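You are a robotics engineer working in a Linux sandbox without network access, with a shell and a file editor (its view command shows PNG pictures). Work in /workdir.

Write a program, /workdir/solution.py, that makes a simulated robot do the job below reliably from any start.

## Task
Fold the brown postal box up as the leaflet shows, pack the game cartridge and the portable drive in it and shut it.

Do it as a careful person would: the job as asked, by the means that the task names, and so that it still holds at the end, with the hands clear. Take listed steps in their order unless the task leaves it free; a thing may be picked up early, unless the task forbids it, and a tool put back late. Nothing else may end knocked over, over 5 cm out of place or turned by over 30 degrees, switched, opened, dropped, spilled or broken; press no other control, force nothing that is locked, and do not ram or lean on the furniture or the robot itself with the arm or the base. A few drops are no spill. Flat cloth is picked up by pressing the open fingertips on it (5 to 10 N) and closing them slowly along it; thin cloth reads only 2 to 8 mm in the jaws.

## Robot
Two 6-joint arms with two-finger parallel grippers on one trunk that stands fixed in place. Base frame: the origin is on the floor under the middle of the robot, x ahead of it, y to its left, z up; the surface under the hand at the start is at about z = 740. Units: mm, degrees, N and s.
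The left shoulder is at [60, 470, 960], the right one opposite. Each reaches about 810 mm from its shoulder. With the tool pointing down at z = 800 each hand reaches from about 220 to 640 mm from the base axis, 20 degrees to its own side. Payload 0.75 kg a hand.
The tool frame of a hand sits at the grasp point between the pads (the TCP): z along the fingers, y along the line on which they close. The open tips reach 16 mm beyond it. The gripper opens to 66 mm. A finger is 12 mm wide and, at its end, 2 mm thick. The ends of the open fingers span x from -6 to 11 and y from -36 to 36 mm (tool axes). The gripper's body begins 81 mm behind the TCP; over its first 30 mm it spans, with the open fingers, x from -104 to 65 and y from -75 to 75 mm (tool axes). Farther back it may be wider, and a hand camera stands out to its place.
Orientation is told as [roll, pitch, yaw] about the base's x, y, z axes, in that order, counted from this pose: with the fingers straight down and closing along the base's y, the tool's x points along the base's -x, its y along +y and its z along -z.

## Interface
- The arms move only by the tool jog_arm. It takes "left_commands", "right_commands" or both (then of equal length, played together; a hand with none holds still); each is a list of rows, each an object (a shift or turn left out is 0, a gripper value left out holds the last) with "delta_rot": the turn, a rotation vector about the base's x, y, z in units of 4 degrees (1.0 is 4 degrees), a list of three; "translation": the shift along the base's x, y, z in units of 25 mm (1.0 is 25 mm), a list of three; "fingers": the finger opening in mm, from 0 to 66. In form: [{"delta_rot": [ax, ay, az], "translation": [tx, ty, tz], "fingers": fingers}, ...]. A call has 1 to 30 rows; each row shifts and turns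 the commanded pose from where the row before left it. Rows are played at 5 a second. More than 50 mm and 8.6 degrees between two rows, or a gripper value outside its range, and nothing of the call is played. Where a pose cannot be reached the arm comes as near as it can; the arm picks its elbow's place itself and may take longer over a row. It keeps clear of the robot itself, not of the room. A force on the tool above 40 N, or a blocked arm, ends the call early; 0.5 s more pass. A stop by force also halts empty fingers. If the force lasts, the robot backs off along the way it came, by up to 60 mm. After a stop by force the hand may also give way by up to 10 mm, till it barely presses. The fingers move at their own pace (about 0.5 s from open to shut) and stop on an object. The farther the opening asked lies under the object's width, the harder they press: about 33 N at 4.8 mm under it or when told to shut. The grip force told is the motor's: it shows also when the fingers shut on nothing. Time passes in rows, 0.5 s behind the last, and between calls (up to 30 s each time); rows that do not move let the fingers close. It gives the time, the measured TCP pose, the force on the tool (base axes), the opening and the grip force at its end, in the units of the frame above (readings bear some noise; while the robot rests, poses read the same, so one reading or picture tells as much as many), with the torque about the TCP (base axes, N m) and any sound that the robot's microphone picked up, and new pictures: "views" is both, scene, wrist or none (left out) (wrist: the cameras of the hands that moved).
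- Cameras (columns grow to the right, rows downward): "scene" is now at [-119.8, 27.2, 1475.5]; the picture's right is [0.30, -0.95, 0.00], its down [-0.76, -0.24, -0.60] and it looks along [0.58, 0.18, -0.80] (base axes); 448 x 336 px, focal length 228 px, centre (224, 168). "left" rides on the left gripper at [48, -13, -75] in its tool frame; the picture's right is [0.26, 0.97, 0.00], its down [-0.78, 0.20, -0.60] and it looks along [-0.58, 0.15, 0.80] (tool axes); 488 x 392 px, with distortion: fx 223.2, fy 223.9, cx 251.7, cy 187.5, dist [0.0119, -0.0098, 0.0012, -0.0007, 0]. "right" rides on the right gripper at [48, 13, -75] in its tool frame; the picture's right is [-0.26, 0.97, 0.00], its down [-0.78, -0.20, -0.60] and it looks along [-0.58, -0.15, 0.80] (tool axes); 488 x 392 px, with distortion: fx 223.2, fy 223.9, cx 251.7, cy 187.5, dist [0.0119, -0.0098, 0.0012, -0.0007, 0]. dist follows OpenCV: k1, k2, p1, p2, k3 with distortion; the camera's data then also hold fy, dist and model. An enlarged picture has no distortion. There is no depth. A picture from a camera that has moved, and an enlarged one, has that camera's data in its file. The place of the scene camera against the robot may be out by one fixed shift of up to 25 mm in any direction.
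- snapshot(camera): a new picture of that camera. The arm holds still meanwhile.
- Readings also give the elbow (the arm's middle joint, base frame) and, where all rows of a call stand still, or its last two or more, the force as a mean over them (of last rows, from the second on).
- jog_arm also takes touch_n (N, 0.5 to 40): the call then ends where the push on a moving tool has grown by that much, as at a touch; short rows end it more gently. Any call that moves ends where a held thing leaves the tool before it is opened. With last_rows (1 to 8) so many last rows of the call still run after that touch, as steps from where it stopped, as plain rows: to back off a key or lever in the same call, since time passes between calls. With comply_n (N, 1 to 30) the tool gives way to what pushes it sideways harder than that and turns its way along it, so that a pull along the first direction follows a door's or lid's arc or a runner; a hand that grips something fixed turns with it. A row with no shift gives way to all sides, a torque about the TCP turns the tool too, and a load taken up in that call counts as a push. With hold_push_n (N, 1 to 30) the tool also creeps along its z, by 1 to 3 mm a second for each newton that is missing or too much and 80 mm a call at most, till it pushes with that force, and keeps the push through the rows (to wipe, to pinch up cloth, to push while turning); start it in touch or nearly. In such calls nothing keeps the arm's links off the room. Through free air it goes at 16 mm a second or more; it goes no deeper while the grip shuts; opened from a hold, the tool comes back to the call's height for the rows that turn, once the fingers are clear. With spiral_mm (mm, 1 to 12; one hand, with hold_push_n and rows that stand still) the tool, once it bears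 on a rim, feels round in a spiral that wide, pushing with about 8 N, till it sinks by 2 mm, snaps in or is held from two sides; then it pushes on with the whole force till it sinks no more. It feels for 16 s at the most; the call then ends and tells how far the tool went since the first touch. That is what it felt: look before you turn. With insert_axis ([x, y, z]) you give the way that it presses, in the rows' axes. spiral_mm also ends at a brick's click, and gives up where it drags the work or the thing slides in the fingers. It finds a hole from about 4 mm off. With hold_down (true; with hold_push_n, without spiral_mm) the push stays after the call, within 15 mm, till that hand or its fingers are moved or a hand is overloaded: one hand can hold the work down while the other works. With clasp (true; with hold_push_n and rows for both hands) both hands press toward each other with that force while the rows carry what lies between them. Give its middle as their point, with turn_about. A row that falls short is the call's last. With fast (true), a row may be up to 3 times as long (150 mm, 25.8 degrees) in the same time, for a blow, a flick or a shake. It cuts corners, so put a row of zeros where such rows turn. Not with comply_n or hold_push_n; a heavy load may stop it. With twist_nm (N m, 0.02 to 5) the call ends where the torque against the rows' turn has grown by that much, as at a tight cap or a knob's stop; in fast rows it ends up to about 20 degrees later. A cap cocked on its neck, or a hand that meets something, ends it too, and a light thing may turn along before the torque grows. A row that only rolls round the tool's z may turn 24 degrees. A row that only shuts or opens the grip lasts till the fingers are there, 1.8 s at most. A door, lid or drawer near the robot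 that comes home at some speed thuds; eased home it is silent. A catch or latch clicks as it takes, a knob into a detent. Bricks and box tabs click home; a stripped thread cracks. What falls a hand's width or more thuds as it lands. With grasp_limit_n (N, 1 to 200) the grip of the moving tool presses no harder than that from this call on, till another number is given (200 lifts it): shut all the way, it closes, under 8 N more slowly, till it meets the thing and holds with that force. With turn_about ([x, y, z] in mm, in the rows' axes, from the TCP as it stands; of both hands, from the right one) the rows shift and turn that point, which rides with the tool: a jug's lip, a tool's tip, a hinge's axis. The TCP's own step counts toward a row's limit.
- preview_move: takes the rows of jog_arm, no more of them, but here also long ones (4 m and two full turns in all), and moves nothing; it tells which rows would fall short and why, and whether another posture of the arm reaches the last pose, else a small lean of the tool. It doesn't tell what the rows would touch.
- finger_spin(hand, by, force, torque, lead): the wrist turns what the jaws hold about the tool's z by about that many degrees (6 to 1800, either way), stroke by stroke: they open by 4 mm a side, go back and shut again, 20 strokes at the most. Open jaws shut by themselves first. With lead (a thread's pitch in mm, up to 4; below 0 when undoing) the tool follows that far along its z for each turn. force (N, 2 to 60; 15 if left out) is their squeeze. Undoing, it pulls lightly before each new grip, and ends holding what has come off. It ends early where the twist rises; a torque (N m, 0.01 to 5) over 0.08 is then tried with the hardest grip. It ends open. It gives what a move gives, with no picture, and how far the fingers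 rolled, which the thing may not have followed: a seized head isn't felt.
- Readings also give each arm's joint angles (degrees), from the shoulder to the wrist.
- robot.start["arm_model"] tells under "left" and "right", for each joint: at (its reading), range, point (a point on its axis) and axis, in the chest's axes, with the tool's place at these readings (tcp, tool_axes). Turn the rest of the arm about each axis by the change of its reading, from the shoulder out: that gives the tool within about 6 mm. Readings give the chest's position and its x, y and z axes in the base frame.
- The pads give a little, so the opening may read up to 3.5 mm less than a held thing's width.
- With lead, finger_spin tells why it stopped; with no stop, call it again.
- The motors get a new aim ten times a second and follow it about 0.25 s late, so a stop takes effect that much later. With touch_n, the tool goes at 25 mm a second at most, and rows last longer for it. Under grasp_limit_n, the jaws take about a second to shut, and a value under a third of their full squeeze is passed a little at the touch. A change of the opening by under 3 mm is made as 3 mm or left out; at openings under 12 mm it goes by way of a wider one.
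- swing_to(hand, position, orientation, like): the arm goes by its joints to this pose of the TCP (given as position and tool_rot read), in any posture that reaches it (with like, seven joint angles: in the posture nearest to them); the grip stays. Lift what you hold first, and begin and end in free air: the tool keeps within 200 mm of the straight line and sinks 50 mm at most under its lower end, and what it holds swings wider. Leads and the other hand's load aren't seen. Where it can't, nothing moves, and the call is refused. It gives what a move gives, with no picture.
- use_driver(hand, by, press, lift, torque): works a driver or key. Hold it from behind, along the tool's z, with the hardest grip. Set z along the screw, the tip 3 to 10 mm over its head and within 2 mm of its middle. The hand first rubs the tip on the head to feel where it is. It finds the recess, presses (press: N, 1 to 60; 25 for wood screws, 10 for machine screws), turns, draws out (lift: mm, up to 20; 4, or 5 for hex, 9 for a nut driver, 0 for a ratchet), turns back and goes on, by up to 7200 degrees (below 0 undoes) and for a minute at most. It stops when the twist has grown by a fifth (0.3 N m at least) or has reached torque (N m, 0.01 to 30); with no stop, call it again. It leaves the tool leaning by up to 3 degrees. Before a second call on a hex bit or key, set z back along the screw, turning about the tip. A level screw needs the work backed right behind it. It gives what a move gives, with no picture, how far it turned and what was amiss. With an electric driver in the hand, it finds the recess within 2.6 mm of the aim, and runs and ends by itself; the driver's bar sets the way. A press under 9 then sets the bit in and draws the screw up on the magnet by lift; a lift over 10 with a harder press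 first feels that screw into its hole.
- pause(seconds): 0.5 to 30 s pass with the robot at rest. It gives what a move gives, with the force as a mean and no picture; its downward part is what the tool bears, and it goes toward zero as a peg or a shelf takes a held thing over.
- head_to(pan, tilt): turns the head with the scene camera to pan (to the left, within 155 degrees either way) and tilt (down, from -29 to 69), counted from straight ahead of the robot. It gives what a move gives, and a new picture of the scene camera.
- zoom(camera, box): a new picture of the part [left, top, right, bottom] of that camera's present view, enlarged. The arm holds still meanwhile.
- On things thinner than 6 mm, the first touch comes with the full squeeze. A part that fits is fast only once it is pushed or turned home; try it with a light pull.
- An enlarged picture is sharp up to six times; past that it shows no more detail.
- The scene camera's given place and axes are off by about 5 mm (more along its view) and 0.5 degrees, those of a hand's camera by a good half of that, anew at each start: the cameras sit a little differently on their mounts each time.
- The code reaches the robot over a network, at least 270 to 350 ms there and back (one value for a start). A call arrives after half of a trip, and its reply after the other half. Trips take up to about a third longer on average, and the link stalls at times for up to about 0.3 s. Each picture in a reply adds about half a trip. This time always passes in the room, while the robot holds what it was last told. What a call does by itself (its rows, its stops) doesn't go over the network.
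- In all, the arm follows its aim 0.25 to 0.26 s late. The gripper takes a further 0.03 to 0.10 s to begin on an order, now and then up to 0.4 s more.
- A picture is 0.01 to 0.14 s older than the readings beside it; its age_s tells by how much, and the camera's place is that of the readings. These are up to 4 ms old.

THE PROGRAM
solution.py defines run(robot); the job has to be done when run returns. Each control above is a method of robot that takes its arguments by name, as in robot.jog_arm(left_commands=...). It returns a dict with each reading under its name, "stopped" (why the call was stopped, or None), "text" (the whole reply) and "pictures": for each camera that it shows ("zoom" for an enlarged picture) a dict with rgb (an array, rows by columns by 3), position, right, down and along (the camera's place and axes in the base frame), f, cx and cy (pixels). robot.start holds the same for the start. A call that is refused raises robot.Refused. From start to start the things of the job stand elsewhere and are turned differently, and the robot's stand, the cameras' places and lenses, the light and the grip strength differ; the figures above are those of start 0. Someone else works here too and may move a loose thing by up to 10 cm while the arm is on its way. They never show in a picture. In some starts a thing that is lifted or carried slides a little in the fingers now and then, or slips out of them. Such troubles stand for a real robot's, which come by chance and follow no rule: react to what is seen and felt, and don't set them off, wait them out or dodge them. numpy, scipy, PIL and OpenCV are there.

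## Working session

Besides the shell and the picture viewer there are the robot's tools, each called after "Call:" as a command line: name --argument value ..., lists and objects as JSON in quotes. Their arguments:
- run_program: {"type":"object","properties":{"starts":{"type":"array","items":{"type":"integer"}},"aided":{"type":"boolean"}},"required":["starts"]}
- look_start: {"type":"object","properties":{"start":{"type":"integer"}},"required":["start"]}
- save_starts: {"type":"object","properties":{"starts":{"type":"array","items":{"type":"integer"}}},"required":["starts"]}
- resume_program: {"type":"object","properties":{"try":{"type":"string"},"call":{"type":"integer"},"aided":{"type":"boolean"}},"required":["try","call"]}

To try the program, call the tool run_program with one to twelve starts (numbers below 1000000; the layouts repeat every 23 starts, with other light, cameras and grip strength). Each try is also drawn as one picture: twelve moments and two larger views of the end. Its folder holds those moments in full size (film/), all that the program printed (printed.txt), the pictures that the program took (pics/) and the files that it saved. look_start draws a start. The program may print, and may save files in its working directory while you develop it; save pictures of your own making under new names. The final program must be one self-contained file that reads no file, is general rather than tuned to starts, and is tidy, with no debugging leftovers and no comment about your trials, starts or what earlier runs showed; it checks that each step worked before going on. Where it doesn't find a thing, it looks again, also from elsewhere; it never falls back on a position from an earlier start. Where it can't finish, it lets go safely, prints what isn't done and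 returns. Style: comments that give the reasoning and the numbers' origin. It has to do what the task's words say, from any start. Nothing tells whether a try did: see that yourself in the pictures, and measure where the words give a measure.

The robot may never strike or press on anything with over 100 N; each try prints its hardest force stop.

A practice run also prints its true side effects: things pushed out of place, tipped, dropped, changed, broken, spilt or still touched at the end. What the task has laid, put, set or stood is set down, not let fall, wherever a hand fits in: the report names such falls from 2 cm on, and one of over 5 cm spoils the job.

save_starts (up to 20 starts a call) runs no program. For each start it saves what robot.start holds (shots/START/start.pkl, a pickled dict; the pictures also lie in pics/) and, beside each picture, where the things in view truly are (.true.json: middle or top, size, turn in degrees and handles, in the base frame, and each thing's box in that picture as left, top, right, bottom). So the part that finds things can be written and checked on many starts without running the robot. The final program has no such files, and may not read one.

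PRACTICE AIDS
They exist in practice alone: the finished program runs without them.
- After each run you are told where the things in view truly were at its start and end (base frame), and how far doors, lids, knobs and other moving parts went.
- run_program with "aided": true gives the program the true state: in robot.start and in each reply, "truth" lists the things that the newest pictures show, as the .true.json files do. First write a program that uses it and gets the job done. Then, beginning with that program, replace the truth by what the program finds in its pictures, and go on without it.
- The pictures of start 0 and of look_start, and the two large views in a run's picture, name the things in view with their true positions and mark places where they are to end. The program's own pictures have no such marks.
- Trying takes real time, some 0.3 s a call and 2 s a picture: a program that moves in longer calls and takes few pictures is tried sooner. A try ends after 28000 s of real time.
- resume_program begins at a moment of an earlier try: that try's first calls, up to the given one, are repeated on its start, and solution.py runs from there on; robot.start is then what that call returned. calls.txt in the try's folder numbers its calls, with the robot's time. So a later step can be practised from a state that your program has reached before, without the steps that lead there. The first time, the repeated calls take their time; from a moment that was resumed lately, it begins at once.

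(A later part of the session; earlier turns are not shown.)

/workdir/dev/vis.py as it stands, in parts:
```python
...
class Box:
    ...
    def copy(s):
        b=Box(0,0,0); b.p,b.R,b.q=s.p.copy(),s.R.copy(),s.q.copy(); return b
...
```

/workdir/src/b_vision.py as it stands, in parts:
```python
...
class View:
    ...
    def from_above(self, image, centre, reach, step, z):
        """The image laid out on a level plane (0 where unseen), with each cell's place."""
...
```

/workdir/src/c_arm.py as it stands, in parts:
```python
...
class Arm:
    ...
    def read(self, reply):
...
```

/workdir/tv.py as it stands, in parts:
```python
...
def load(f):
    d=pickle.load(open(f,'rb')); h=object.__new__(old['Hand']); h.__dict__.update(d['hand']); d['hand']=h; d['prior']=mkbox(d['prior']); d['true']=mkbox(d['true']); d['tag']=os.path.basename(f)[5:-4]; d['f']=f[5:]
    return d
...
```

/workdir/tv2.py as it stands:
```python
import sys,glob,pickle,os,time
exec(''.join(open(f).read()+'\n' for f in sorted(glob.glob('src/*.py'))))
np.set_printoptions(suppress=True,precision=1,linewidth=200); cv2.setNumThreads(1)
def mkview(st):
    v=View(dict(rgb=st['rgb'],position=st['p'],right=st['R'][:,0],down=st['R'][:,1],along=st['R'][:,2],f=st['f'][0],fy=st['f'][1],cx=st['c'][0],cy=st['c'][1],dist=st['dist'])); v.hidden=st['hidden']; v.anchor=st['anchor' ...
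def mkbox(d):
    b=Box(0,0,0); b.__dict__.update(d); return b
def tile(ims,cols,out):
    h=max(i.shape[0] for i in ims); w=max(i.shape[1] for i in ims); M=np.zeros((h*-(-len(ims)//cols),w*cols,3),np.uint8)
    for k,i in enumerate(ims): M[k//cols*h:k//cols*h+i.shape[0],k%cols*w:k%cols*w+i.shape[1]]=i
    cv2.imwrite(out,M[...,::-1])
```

```bash
cd /workdir && for s in 0 6 18; do echo "== $s"; sed -n '/STEP fold_ears/,/STEP raise_front/p' runs/080_start$s/log.txt | grep -v pinch | cut -c1-190; done; echo; sed -n '/STEP fold_sides/,/STEP fold_ears/p' runs/080_start0/log.txt | cut -c1-190 | head -14; for s in 0 1 5 6; do echo "== $s"; sed -n '/STEP pack/,/STEP shut/p' runs/080_start$s/log.txt | cut -c1-190; done
```

```text
== 0
[105 222s] STEP fold_ears
[110 230s]   see pull/approach a=0.86 (371,384,-114) err(-8,6,0.2) side-=86 | off:  | T (379,378,741,-114,t0) side-=86 0.3s
[116 244s]   see drag/pull a=0.90 (419,316,-29) err(-7,7,1.0) side-=87 | off:  | T (426,309,742,-30,t0) side-=87 1.2s
[121 255s]   see fold_ear/approach a=0.97 (419,314,-29) err(-7,5,0.8) fe-=-14 | off:  | T (426,309,742,-30,t0) fe-=-14 0.4s
[129 280s]   see fold_ears/fold_ear a=0.98 (418,316,-28) err(-7,6,0.7) side-=88 fe-=91 | off:  | T (425,310,742,-29,t0) side-=86 fe-=89 2.1s
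[133 288s]   see fold_ear/approach a=0.90 (417,317,-28) err(-8,7,0.6) be-=-15 | off:  | T (425,310,742,-29,t0) be-=-14 0.4s
[141 313s]   see fold_ears/fold_ear a=0.90 (411,313,-32) err(-9,5,0.1) side-=88 be-=87 | off:  | T (420,308,741,-32,t0) side-=85 be-=89 2.3s
[145 322s]   see fold_ear/approach a=0.80 (412,313,-32) err(-8,5,0.5) be+=-12 | off:  | T (420,308,741,-32,t0) be+=-13 0.4s
[153 347s]   see fold_ears/fold_ear a=0.78 (466,227,26) err(-5,7,0.6) side+=87 be+=48 | off:  | T (471,220,742,25,t0) side+=87 be+=49 2.8s
[157 356s]   see pull/approach a=0.96 (466,228,25) err(-5,8,0.4) side-=86 | off:  | T (471,220,742,25,t0) side-=85 0.2s
[163 369s]   see drag/pull a=0.91 (417,317,-29) err(-8,5,0.1) side-=87 | off:  | T (425,312,742,-29,t0) side-=88 0.9s
[168 378s]   see fold_ear/approach a=0.91 (418,318,-29) err(-7,6,0.1) be+=47 | off:  | T (425,312,742,-29,t0) be+=49 0.4s
[176 403s]   see fold_ears/fold_ear a=0.89 (416,315,-27) err(-6,6,0.9) side+=84 be+=88 | off:  | T (422,309,742,-28,t0) side+=82 be+=90 1.9s
[180 411s]   see fold_ear/approach a=0.99 (416,315,-27) err(-6,6,0.7) fe+=-14 | off:  | T (422,309,742,-28,t0) fe+=-13 0.6s
[188 436s]   see fold_ears/fold_ear a=0.89 (415,314,-27) err(-7,5,0.6) side+=83 fe+=94 | off:  | T (422,309,742,-28,t0) side+=81 fe+=91 1.7s
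[188 436s] PRINT Done: turn in the ears
[188 436s] STEP raise_front
== 6
[90 201s] STEP fold_ears
[95 209s]   see pull/approach a=0.79 (369,383,-114) err(2,7,0.3) side-=88 | off: fe-+12 | T (367,376,741,-114,t0) side-=88 0.1s
[101 223s]   see drag/pull a=0.80 (420,318,-29) err(3,5,0.1) side-=88 | off: fe-+12 | T (417,313,742,-29,t0) side-=89 2.6s
[106 234s]   see fold_ear/approach a=0.95 (421,318,-29) err(4,5,0.0) fe-=-23 | off:  | T (417,313,742,-29,t0) fe-=-24 0.4s
[114 258s]   see fold_ears/fold_ear a=0.93 (396,377,7) err(4,4,0.6) side-=89 fe-=62 | off: fe-+5 | T (392,373,742,6,t0) side-=88 fe-=57 4.6s
[118 268s]   see pull/approach a=0.84 (396,378,7) err(4,5,0.7) side-=89 | off: fe-+5 | T (392,373,742,6,t0) side-=88 0.1s
[124 280s]   see drag/pull a=0.78 (417,316,-29) err(3,5,0.4) side-=89 | off: fe-+5 | T (414,311,741,-29,t0) side-=90 1.1s
[129 289s]   see fold_ear/approach a=0.96 (418,315,-29) err(4,4,0.2) fe-=61 | off: fe-+4 | T (414,311,741,-29,t0) fe-=57 0.6s
[137 314s]   see fold_ears/fold_ear a=0.94 (391,376,9) err(4,5,-0.2) side-=90 fe-=59 | off: fe-+5 | T (387,371,742,9,t0) side-=90 fe-=54 1.7s
[141 321s]   see pull/approach a=0.93 (391,376,9) err(4,5,-0.3) side-=90 | off: fe-+5 | T (387,371,742,9,t0) side-=90 0.1s
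[147 332s]   see drag/pull a=0.94 (419,316,-29) err(4,6,-0.0) side-=89 | off: fe-+5 | T (415,310,741,-29,t0) side-=90 1.1s
[152 339s]   see fold_ear/approach a=0.96 (419,315,-29) err(4,5,-0.0) fe-=58 | off: fe-+4 | T (415,310,741,-29,t0) fe-=54 1.0s
[160 364s]   see fold_ears/fold_ear a=0.95 (421,318,-26) err(3,5,0.3) side-=87 fe-=92 | off: fe-+4 | T (418,313,742,-26,t0) side-=87 fe-=88 2.3s
[164 373s]   see fold_ear/approach a=0.89 (420,319,-26) err(2,6,0.1) be-=-24 | off: fe-+4 | T (418,313,742,-26,t0) be-=-24 0.3s
[172 398s]   see fold_ears/fold_ear a=0.91 (421,319,-26) err(3,6,0.7) side-=85 be-=87 | off: be--4 fe-+4 | T (418,313,742,-27,t0) side-=85 be-=91 2.4s
[176 407s]   see fold_ear/approach a=0.85 (422,319,-26) err(4,6,0.9) be+=-13 | off: be--4 fe-+4 | T (418,313,742,-27,t0) be+=-13 0.5s
[184 431s]   see fold_ears/fold_ear a=0.81 (499,234,40) err(4,7,0.7) side+=88 be+=42 | off: be--4 fe-+4 | T (495,227,742,39,t0) side+=86 be+=43 1.6s
[188 441s]   see pull/approach a=0.83 (500,234,40) err(5,7,0.5) side-=86 | off: be--4 fe-+4 | T (495,227,742,39,t0) side-=85 0.2s
[194 454s]   see drag/pull a=0.78 (421,314,-28) err(6,5,0.7) side-=86 | off: be--4 fe-+4 | T (415,309,742,-29,t0) side-=89 1.7s
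[199 464s]   see fold_ear/approach a=0.80 (420,315,-28) err(5,6,0.5) be+=42 | off: be--4 fe-+4 | T (415,309,742,-29,t0) be+=43 0.3s
[207 488s]   see fold_ears/fold_ear a=0.87 (418,318,-30) err(4,6,0.0) side+=86 be+=93 | off: be--4 fe-+4 | T (414,312,742,-30,t0) side+=84 be+=94 1.6s
[211 496s]   see fold_ear/approach a=0.95 (418,317,-30) err(4,5,-0.0) fe+=-14 | off: fe-+4 be--4 | T (414,312,742,-30,t0) fe+=-13 0.5s
[219 521s]   see fold_ears/fold_ear a=0.94 (424,319,-33) err(3,6,0.8) side+=87 fe+=91 | off: fe-+4 be--4 | T (421,313,742,-34,t0) side+=86 fe+=88 1.4s
[219 521s] PRINT Done: turn in the ears
[219 521s] STEP raise_front
== 18
[86 192s] STEP fold_ears
[88 196s]   see pull/approach a=0.86 (369,318,-75) err(-4,-0,0.2) side-=91 | off: fe-+19 | T (373,318,741,-75,t0) side-=91 0.1s
[94 208s]   see drag/pull a=0.82 (418,318,-29) err(-2,-2,0.1) side-=90 | off: fe-+19 | T (420,320,741,-29,t0) side-=90 2.4s
[99 219s]   see fold_ear/approach a=0.98 (417,318,-29) err(-3,-2,0.0) fe-=-31 | off:  | T (420,320,741,-29,t0) fe-=-31 0.4s
[107 244s]   see fold_ears/fold_ear a=0.97 (393,373,4) err(-1,-3,0.2) side-=89 fe-=65 | off: fe-+5 | T (394,376,741,4,t0) side-=89 fe-=59 3.0s
[111 254s]   see pull/approach a=0.75 (392,374,4) err(-2,-2,0.2) side-=89 | off: fe-+5 | T (394,376,741,4,t0) side-=89 0.1s
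[117 265s]   see drag/pull a=0.80 (416,317,-28) err(-2,-2,-0.4) side-=90 | off: fe-+5 | T (418,319,741,-28,t0) side-=91 1.6s
[122 274s]   see fold_ear/approach a=0.96 (415,316,-29) err(-3,-3,-0.5) fe-=62 | off:  | T (418,319,741,-28,t0) fe-=59 0.4s
[130 300s]   see fold_ears/fold_ear a=0.96 (393,372,4) err(-2,-2,-0.8) side-=90 fe-=64 | off: fe-+5 | T (395,374,741,5,t0) side-=90 fe-=59 2.5s
[134 310s]   see pull/approach a=0.79 (392,372,4) err(-3,-2,-0.5) side-=90 | off: fe-+5 | T (395,374,741,5,t0) side-=90 0.1s
[140 321s]   see drag/pull a=0.81 (419,317,-29) err(-2,-1,0.3) side-=90 | off: fe-+5 | T (421,318,742,-29,t0) side-=90 2.4s
[145 331s]   see fold_ear/approach a=0.97 (418,316,-29) err(-3,-2,0.2) fe-=62 | off:  | T (421,318,742,-29,t0) fe-=59 0.5s
[153 356s]   see fold_ears/fold_ear a=0.98 (419,316,-27) err(-3,-3,-0.1) side-=89 fe-=93 | off: fe-+4 | T (422,319,741,-27,t0) side-=88 fe-=88 2.3s
[157 366s]   see fold_ear/approach a=0.87 (419,318,-27) err(-3,-1,0.1) be-=-30 | off: fe-+4 | T (422,319,741,-27,t0) be-=-31 0.3s
[165 391s]   see fold_ears/fold_ear a=0.92 (413,313,-31) err(-3,-1,-0.7) side-=89 be-=84 | off: be--4 fe-+5 | T (416,314,741,-30,t0) side-=90 be-=88 2.8s
[169 400s]   see fold_ear/approach a=0.82 (413,313,-30) err(-3,-1,-0.5) be+=-18 | off: be--4 fe-+5 | T (416,314,741,-30,t0) be+=-18 0.4s
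[177 424s]   see fold_ears/fold_ear a=0.80 (488,220,37) err(-3,-0,0.3) side+=88 be+=40 | off: fe-+5 | T (491,220,742,37,t0) side+=87 be+=40 2.0s
[182 432s]   see pull/approach a=0.92 (488,219,37) err(-3,-1,0.1) side-=90 | off: fe-+5 | T (491,220,742,37,t0) side-=90 0.1s
[188 446s]   see drag/pull a=0.82 (418,317,-29) err(-3,-2,-0.0) side-=89 | off: fe-+5 be--4 | T (421,319,741,-29,t0) side-=89 0.9s
[193 453s]   see fold_ear/approach a=0.79 (420,319,-29) err(-1,-0,-0.1) be+=41 | off: be--4 fe-+5 | T (421,319,741,-29,t0) be+=41 0.3s
[201 477s]   see fold_ears/fold_ear a=0.88 (417,317,-27) err(-2,-2,0.1) side+=85 be+=89 | off: be--4 fe-+5 | T (419,319,742,-27,t0) side+=82 be+=90 1.8s
[205 486s]   see fold_ear/approach a=0.99 (416,316,-27) err(-3,-3,-0.0) fe+=-15 | off: fe-+5 be--4 | T (419,319,742,-27,t0) fe+=-14 0.6s
[213 511s]   see fold_ears/fold_ear a=0.88 (419,314,-26) err(-4,-3,0.1) side+=86 fe+=94 | off: fe-+5 | T (423,317,742,-26,t0) side+=85 fe+=91 1.7s
[213 511s] PRINT Done: turn in the ears
[213 511s] STEP raise_front

[14 27s] STEP fold_sides
[19 36s]   see slide_blank/approach a=0.96 (402,298,-28) err(-6,6,0.7)  | off:  | T (408,292,741,-29,t0)  0.1s
[21 41s]      feel 0.5
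[24 50s]   see place/slide_blank a=0.95 (348,291,-63) err(-6,6,0.8)  | off:  | T (354,285,742,-64,t0)  1.0s
[29 59s]   see prise/approach a=0.99 (348,291,-63) err(-6,6,0.7)  | off:  | T (354,285,742,-64,t0)  0.3s
[32 65s]      feel 0.1
[35 71s] TEXT stopped in row 10 (left hand): the force on the tool passed its limit at 40 N (the readings are from after the stop); the commanded pose is now the measured one achieve/act/pri
[35 71s] PRINT Could not fold the side: stopped in row 10 (left hand): the force on the tool passed its limit at 40 N (the readings are from after the stop); th
[43 82s]   see raise_panel/search a=0.88 (356,286,-60) err(-9,5,0.7) side-=20 | off:  | T (365,281,742,-61,t0) side-=18 2.4s
[47 90s]   see fold_over/approach a=0.87 (357,286,-60) err(-8,5,0.7) side-=19 | off:  | T (365,281,742,-61,t0) side-=18 0.1s
[50 95s]      feel 0.5
[55 105s]   see raise_panel/fold_over a=0.98 (356,285,-60) err(-10,6,-0.1) side-=44 | off: side-+4 | T (366,279,742,-60,t0) side-=40 0.9s
[58 112s]      feel 0.4
[65 133s]   see raise_panel/fold_over a=0.87 (359,283,-61) err(-8,6,0.2) side-=88 fe-=-12 be-=-14 | off:  | T (367,277,741,-61,t0) side-=87 fe-=-15 be-=-15 1.7s
== 0
[362 825s] STEP pack
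[367 833s]   item game cartridge 330 [363.4   7.6 175.6] T (351.0, 13.0, 748.0, 175.0, 0)
[369 835s]   item portable drive 330 [508.6  -4.8 108.4] T (500.0, 0.0, 748.0, 108.0, 0)
[373 844s]   item game cartridge 130 [349.   18.4 175.9] T (351.0, 13.0, 748.0, 175.0, 0)
[379 856s]   see pack_item/carry a=0.86 (417,251,-4) err(-6,6,-0.1)  | off:  | T (423,245,741,-4,t0)  0.9s
[380 856s]   item game cartridge 40 [402.2 253.2  85. ] T (392.0, 248.0, 822.0, -95.0, 1)
[386 867s]   item game cartridge 130 [402.5 258.9  85.6] T (392.0, 251.0, 751.0, -94.0, 0)
[391 873s]   item portable drive 130 [494.7   9.6 109.4] T (500.0, 0.0, 748.0, 108.0, 0)
[396 885s]      feel 0.9
[399 891s]   item portable drive 130 [447.2  57.3 108.4] T (449.0, 51.0, 748.0, 108.0, 0)
[405 905s]   see pack_item/carry a=0.08 (417,251,-4) err(-6,6,-0.2)  | off:  | T (423,245,741,-4,t0)  0.7s
[410 913s]   see carry/search a=0.90 (417,251,-4) err(-6,6,-0.0)  | off:  | T (423,245,741,-4,t0)  1.6s
[412 918s]   see pack_item/carry a=0.60 (416,251,-4) err(-7,6,-0.3)  | off:  | T (423,245,741,-4,t0)  0.9s
[413 918s]   item portable drive 40 [449.6 251.4  87.1] T (456.0, 242.0, 814.0, -94.0, 1)
[419 928s]   item portable drive 130 [447.7 250.4  85.5] T (454.0, 244.0, 751.0, -95.0, 0)
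[425 937s]   see pack_item/carry a=0.73 (417,251,-4) err(-6,6,-0.1)  | off:  | T (423,245,741,-4,t0)  0.7s
[426 937s]   item portable drive 40 [446.8 251.6  85.5] T (453.0, 244.0, 816.0, -95.0, 1)
[432 947s]   item portable drive 130 [449.7 250.3  85.9] T (456.0, 244.0, 751.0, -94.0, 0)
[438 956s]   see pack_item/carry a=0.87 (417,251,-4) err(-7,7,-0.2)  | off:  | T (424,244,741,-4,t0)  0.9s
[439 956s]   item portable drive 40 [448.1 252.5  85.9] T (455.0, 245.0, 816.0, -95.0, 1)
[445 967s]   item portable drive 130 [449.7 250.7  85.8] T (456.0, 244.0, 751.0, -95.0, 0)
[451 976s]   see pack_item/carry a=0.61 (417,251,-4) err(-7,7,0.1)  | off:  | T (424,244,741,-4,t0)  0.8s
[452 976s]   item portable drive 40 [448.5 250.4  85.9] T (455.0, 243.0, 817.0, -95.0, 1)
[458 987s]   item portable drive 130 [449.5 251.8  86.3] T (456.0, 245.0, 751.0, -94.0, 0)
[464 995s]   see pack_item/carry a=1.00 (418,251,-4) err(-6,7,-0.1)  | off:  | T (424,244,741,-4,t0)  0.8s
[465 995s]   item portable drive 40 [448.5 253.5  87.1] T (454.0, 246.0, 816.0, -94.0, 1)
[471 1006s]   item portable drive 130 [449.7 250.4  85.9] T (456.0, 244.0, 751.0, -94.0, 0)
[477 1015s]   see pack_item/carry a=0.65 (417,251,-4) err(-7,7,-0.1)  | off:  | T (424,244,741,-4,t0)  1.1s
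[478 1015s]   item portable drive 40 [448.5 252.9  85.7] T (455.0, 245.0, 817.0, -95.0, 1)
[484 1026s]   item portable drive 130 [450.8 251.   85.8] T (457.0, 244.0, 751.0, -94.0, 0)
[484 1026s] PRINT Done: pack the cartridge and the drive
[484 1026s] STEP shut
== 1
[369 860s] STEP pack
[374 869s]   item game cartridge 330 [554.5  73.   70. ] T (539.0, 64.0, 748.0, 69.0, 0)
[376 871s]   item portable drive 330 [451.4  65.1  81.5] T (443.0, 56.0, 748.0, -99.0, 0)
[380 878s]   item portable drive 130 [436.6  55.   80.8] T (443.0, 56.0, 748.0, -99.0, 0)
[386 892s]   see pack_item/carry a=0.81 (420,246,-4) err(-7,-0,-0.6)  | off: fe++4 | T (427,246,741,-3,t0)  1.2s
[387 892s]   item portable drive 40 [387.7 252.3  86.8] T (394.0, 253.0, 822.0, 87.0, 1)
[393 904s]   item portable drive 130 [388.  249.2  86.2] T (394.0, 249.0, 751.0, 87.0, 0)
[398 910s]   item game cartridge 130 [531.2  62.6  68.6] T (539.0, 64.0, 748.0, 69.0, 0)
[403 923s]      feel -1.4
[409 933s]   item game cartridge 130 [468.6  81.3  69. ] T (476.0, 82.0, 748.0, 69.0, 0)
[415 946s]   see pack_item/carry a=0.58 (421,245,-4) err(-6,-1,-0.6)  | off: fe++4 | T (427,246,741,-3,t0)  0.8s
[420 954s]   see carry/search a=0.96 (421,245,-4) err(-6,-1,-0.9)  | off:  | T (427,246,741,-3,t0)  2.2s
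[422 960s]   see pack_item/carry a=0.58 (420,246,-4) err(-7,0,-0.6)  | off: fe++4 | T (427,246,741,-3,t0)  1.0s
[423 960s]   item game cartridge 40 [455.7 246.   87. ] T (462.0, 246.0, 817.0, -93.0, 0)
[429 970s]   item game cartridge 130 [468.8 250.   85.9] T (458.0, 248.0, 751.0, -93.0, 0)
[429 970s] PRINT Done: pack the cartridge and the drive
[429 970s] STEP shut
== 5
[377 869s] STEP pack
[382 878s]   item game cartridge 330 [417.9 -26.8  15.9] T (419.0, -35.0, 748.0, 15.0, 0)
[384 880s]   item portable drive 330 [429.8  98.7  24.4] T (436.0, 91.0, 748.0, 24.0, 0)
[388 888s]   item portable drive 130 [427.5  93.3  24.3] T (436.0, 91.0, 748.0, 24.0, 0)
[394 899s]   see pack_item/carry a=0.84 (416,251,-5) err(-11,1,-0.3)  | off:  | T (427,250,741,-5,t0)  1.1s
[395 899s]   item portable drive 40 [383.2 260.9  85. ] T (393.0, 258.0, 823.0, 85.0, 1)
[401 910s]   item portable drive 130 [384.7 253.1  84.6] T (395.0, 252.0, 751.0, 85.0, 0)
[406 916s]   item game cartridge 130 [407.9 -31.4  15.6] T (419.0, -35.0, 748.0, 15.0, 0)
[411 925s]      feel -2.1
[417 936s]   item game cartridge 130 [409.2  25.6  15.4] T (418.0, 23.0, 748.0, 15.0, 0)
[423 946s]   see pack_item/carry a=0.71 (417,251,-5) err(-10,1,-0.3)  | off:  | T (427,250,741,-5,t0)  0.9s
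[424 946s]   item game cartridge 40 None T (459.0, 251.0, 820.0, 84.0, 0)
[430 958s]   item game cartridge 130 [432.5 251.4  84.8] T (458.0, 248.0, 751.0, 85.0, 0)
[433 964s] PRINT Could not pack the game cartridge: the game cartridge is not in the fingers
[441 975s]   see pack_item/search a=0.94 (417,251,-5) err(-10,1,-0.2)  | off:  | T (427,250,741,-5,t0)  2.5s
[445 982s]   item game cartridge 330 [487.3 252.8  85.9] T (485.0, 242.0, 751.0, 85.0, 0)
[449 988s]   item game cartridge 130 [458.2 246.   85. ] T (485.0, 242.0, 751.0, 85.0, 0)
[449 988s] PRINT Done: pack the cartridge and the drive
[449 988s] STEP shut
== 6
[410 941s] STEP pack
[415 949s]   item game cartridge 330 [323.8 -23.3  42.5] T (324.0, -25.0, 748.0, 44.0, 0)
[417 951s]   item portable drive 330 [481.1  16.7   9.5] T (485.0, 14.0, 748.0, -172.0, 0)
[421 959s]   item game cartridge 130 [331.6 -19.3  43.9] T (324.0, -25.0, 748.0, 44.0, 0)
[427 971s]   see pack_item/carry a=0.52 (412,256,-5) err(1,7,-0.3)  | off:  | T (411,249,741,-5,t0)  0.8s
[432 979s]   see carry/search a=0.88 (415,256,-5) err(4,7,-0.3)  | off:  | T (411,249,741,-5,t0)  2.3s
[434 984s]   see pack_item/carry a=0.74 (415,256,-5) err(4,7,-0.3)  | off:  | T (411,249,741,-5,t0)  1.1s
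[435 984s]   item game cartridge 40 [401.7 264.4  84.3] T (381.0, 259.0, 819.0, -96.0, 0)
[441 995s]   item game cartridge 130 [397.5 265.2  84.3] T (376.0, 256.0, 751.0, -96.0, 0)
[446 1001s]   item portable drive 130 [489.1  24.3   8.7] T (485.0, 14.0, 748.0, -172.0, 0)
[451 1010s]      feel -0.4
[457 1021s]   item portable drive 130 [453.   60.4   8.1] T (444.0, 53.0, 748.0, -172.0, 0)
[463 1031s]   see pack_item/carry a=0.66 (415,256,-5) err(5,7,-0.1)  | off:  | T (410,249,741,-5,t0)  1.0s
[464 1031s]   item portable drive 40 [450.5 256.5  86.3] T (445.0, 249.0, 822.0, -95.0, 0)
[470 1042s]   item portable drive 130 [449.4 252.3  85. ] T (445.0, 247.0, 751.0, -95.0, 0)
[470 1042s] PRINT Done: pack the cartridge and the drive
[470 1042s] STEP shut
```

```bash
cd /workdir && ls runs/080_start2/ runs/080_start2/film | head -80 | tr '\n' ' '; cat > /tmp/m1.py <<'EOF'
import cv2,numpy as np,sys
fs=sys.argv[2:]; ims=[cv2.imread(f) for f in fs]; c=int(sys.argv[1])
ims=[cv2.resize(i,(488,392)) for i in ims]
while len(ims)%c: ims.append(ims[0]*0)
cv2.imwrite('/tmp/m.png',np.vstack([np.hstack(ims[k:k+c]) for k in range(0,len(ims),c)]))
EOF
python3 /tmp/m1.py 3 runs/080_start2/v077* runs/080_start2/v087* runs/080_start2/v092* runs/080_start2/v046* runs/080_start2/v096* runs/080_start2/v100*
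```

```text
runs/080_start2/: calls.txt ck_fold_sides.pkl ck_get_ready.pkl film film.png log.txt pics printed.txt s006_get_ready.pkl s008_calibrate.pkl s019_approach.pkl s028_prise.pkl s036_fold_over.pkl s046_fold_over.pkl s048_approach.pkl s055_pull.pkl s060_approach.pkl s069_prise.pkl s077_fold_over.pkl s087_fold_over.pkl s092_search.pkl s096_search.pkl s100_search.pkl s104_search.pkl s108_search.pkl solution.py v006_get_ready.jpg v008_calibrate.jpg v019_approach.jpg v028_prise.jpg v036_fold_over.jpg v046_fold_over.jpg v048_approach.jpg v055_pull.jpg v060_approach.jpg v069_prise.jpg v077_fold_over.jpg v087_fold_over.jpg v092_search.jpg v096_search.jpg v100_search.jpg v104_search.jpg v108_search.jpg  runs/080_start2/film: 00_0s.png 01_17s.png 02_34s.png 03_52s.png 04_71s.png 05_92s.png 06_102s.png 07_127s.png 08_152s.png 09_184s.png 10_267s.png 11_282s.png 
```

View /tmp/m.png

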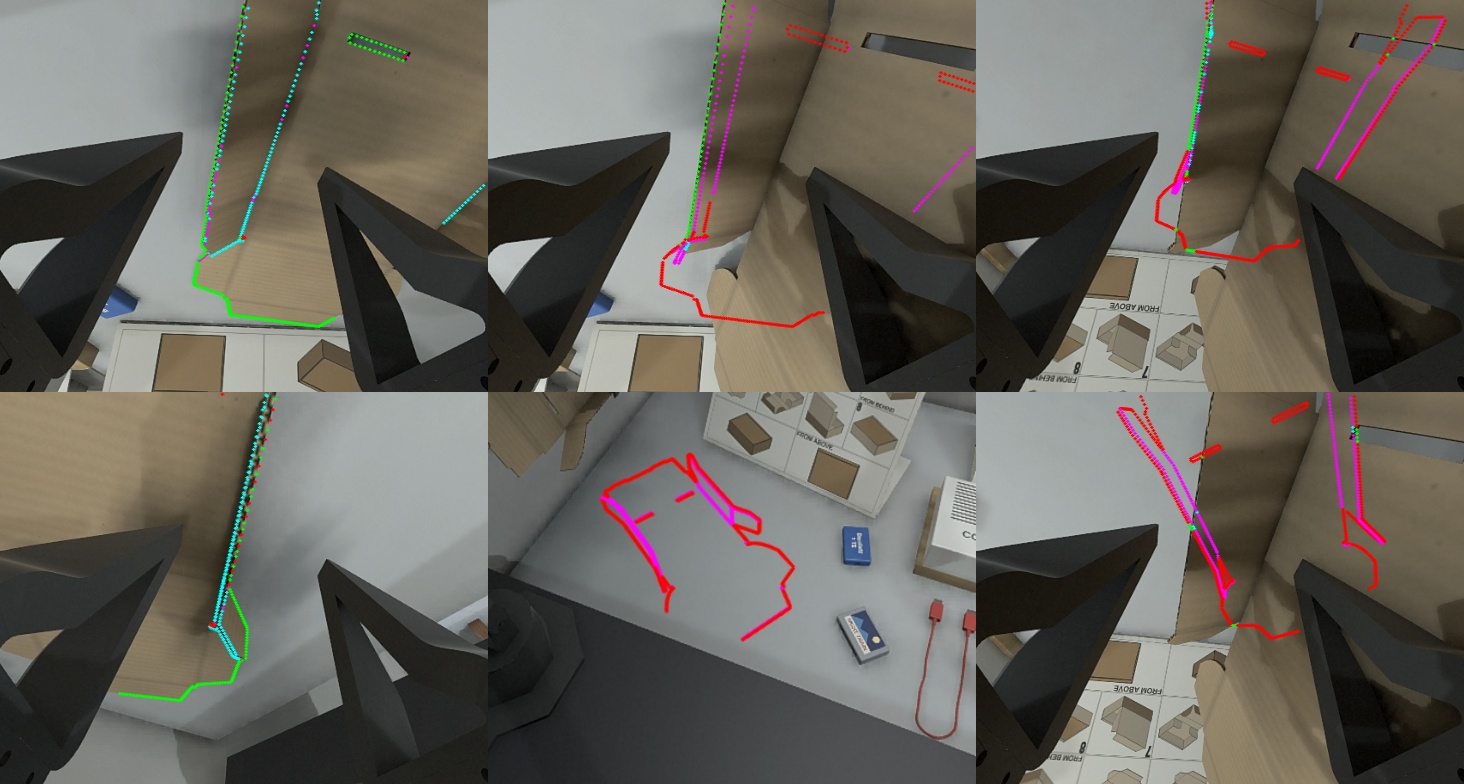

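```bash
cd /workdir && cat > /tmp/ti.py <<'EOF'
exec(open('tv2.py').read())
ims=[]
for f in ['080_start0/i380_g','080_start0/i386_g','080_start5/i424_g','080_start5/i430_g','080_start5/i449_g','080_start6/i435_g','080_start6/i441_g','080_start6/i421_g','080_start1/i429_g','080_start1/i398_g']:
    d=pickle.load(open('runs/'+f+'.pkl','rb')); v=mkview(d['view']); a=d['args']; c=d['out'] if d['out'] is not None else a[1]
    im=np.dstack([v.from_above(v.rgb[...,k].copy(),c,70,0.5,a[4])[0] for k in range(3)]); ims.append((255*(im/255).clip(0,1)**.7).astype(np.uint8))
tile(ims,5,'/tmp/m.png')
EOF
python3 /tmp/ti.py; grep -n "def ear\b\|def fold_ear\|def ear" -A28 dev/fold.py | cut -c1-220 | head -70; head -12 runs/080_start22/log.txt | cut -c1-200;  head -12 runs/080_start21/log.txt | cut -c1-200
```

```text
146:def ear_pose(box,name,angle,flip,depth=11,radius=34):
147-    b=box.copy(); b[name]=angle; Rs,ps=b.frames(); k=IDX[name]; sx=1 if name[-1]=='+' else -1; sy=np.sign(PIVOT[k][1])
148-    R=tool_axes(-sx*Rs[k][:,0],flip*Rs[k][:,2])
149-    return tcp_for(Rs[k]@[sx*(132.6-depth),sy*(60.7+radius),0]+ps[k],R),R
150:def fold_ear(rig,box,name,over):
151-    L=rig.left; t=box[name]; sy=np.sign(PIVOT[IDX[name]][1])
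152-    ease,flip=max((L.ease([ear_pose(box,name,a,f) for a in np.linspace(t,over,6)]),f) for f in (1,-1))
153-    if ease<0: raise Halted('out of reach')
154-    travel(rig,*ear_pose(box,name,t,flip,-40),30); box=see(rig,box,{name:5},'ear'); t=box[name]
155-    for d in (-8,11): rig.line(L,*ear_pose(box,name,t,flip,d),step=8)
156-    rig.follow(L,[ear_pose(box,name,t,flip)]*3,[0]*3,grasp_limit_n=20)
157-    pitched=turned(box,(0,sy*60.7,0),[4*sy,0,0]); pitched.p[2]-=1
158-    rig.follow(L,[ear_pose(pitched,name,a,flip) for a in np.r_[t,np.linspace(t,over,25)]],learn=False)
159-    rig.call('pause',seconds=7)
160-    rig.follow(L,[ear_pose(pitched if a>110 else box,name,a,flip) for a in np.linspace(over,92,10)[1:]],learn=False)
161-    rig.follow(L,[ear_pose(box,name,92,flip,d) for d in (11,11,11,0,-15,-30,-45)],[24]*7,grasp_limit_n=200); box[name]=85
162-    return see(rig,box,{name:10},'eared')
163-def folded(box,**angles):
164-    b=box.copy()
165-    for name,angle in angles.items(): b[name]=angle
166-    return b
167-def shifted(pose,by): return (pose[0]+by,*pose[1:])
168-def tip_forward(rig,box,over=88):
169-    L=rig.left
170-    def pose(box,name,flip,a,depth=37):
171-        b=turned(folded(box,**{'side'+name[-1]:90}),(0,-64,0),[a,0,0]); b.p[2]+=min(a/10,1)
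172-        return ear_pose(b,name,90,flip,depth,28)
173-    ease,name,flip=max((L.ease([pose(box,n,f,a) for a in np.linspace(0,over,9)]),n,f) for n in ('back ear-','back ear+') for f in (1,-1)); log('tip',ease,name,flip)
174-    if ease<0: raise Halted('out of reach')
175-    travel(rig,*ear_pose(box,name,box[name],flip,-40,28),30); box=see(rig,box,{name:5},'ear')
176-    for d in (-8,35): rig.line(L,*ear_pose(box,name,box[name],flip,d,28),step=9)
177-    rig.follow(L,[ear_pose(box,name,box[name],flip,35,28)]*4,[0]*4,grasp_limit_n=200); log('  held',L.opening)
178-    way=np.linspace(0,over,25)
[0 0s] LID (28, 25)
[0 0s] STEP get_ready
[6 8s]   see run/get_ready a=0.45 (364,268,-56) err(35,17,-0.0)  | off:  | T (329,251,741,-56,t0)  0.1s
[8 11s]   see cal/calibrate a=0.42 (336,278,-64) err(7,27,-8.3)  | off:  | T (329,251,741,-56,t0)  1.7s
[14 28s] cal True [ 0.   0.3 -0.4 -7.2  0.1 -0.1] [0.  0.  2.7] (array([321.1, 233.6, 741.5]), np.float64(-57.733463616897865)) (329,251,741,-56,t0) 
[14 28s] PRINT Done: find the box
[14 28s] STEP fold_sides
[19 37s]   see slide_blank/approach a=0.93 (321,235,-58) err(-8,-16,-2.0)  | off:  | T (329,251,741,-56,t0)  0.1s
[21 42s]      feel -0.6
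[23 48s]   see place/slide_blank a=0.93 (345,295,-63) err(-5,-17,-2.5)  | off:  | T (350,312,742,-61,t0)  0.7s
[28 58s]   see prise/approach a=0.64 (346,297,-63) err(-4,-15,-1.9)  | off:  | T (350,312,742,-61,t0)  0.1s
[31 63s]      feel 2.6
[0 0s] LID (28, 25)
[0 0s] STEP get_ready
[4 6s]   see run/get_ready a=0.69 (415,268,-80) err(-10,-10,-0.3)  | off:  | T (425,278,741,-80,t0)  0.1s
[6 9s]   see cal/calibrate a=0.67 (401,262,-76) err(-24,-16,3.7)  | off:  | T (425,278,741,-80,t0)  1.1s
[6 9s] cal False [0. 0. 0. 0. 0. 0.] [0. 0. 0.] None (425,278,741,-80,t0) 
[11 17s]   see run/get_ready a=0.68 (415,272,-80) err(-10,-6,-0.2)  | off:  | T (425,278,741,-80,t0)  0.1s
[13 20s]   see cal/calibrate a=0.57 (402,262,-77) err(-23,-16,3.5)  | off:  | T (425,278,741,-80,t0)  2.3s
[19 36s] cal True [ 0.   0.3  0.2  4.4 -0.4  1.4] [0.  0.  1.1] (array([427.6, 290. , 741.5]), np.float64(-79.43004234392859)) (425,278,741,-80,t0) 
[19 36s] PRINT Done: find the box
[19 36s] STEP fold_sides
[24 44s]   see prise/approach a=0.86 (427,290,-79) err(2,12,0.6)  | off:  | T (425,278,741,-80,t0)  0.1s
[27 50s]      feel 0.1
```

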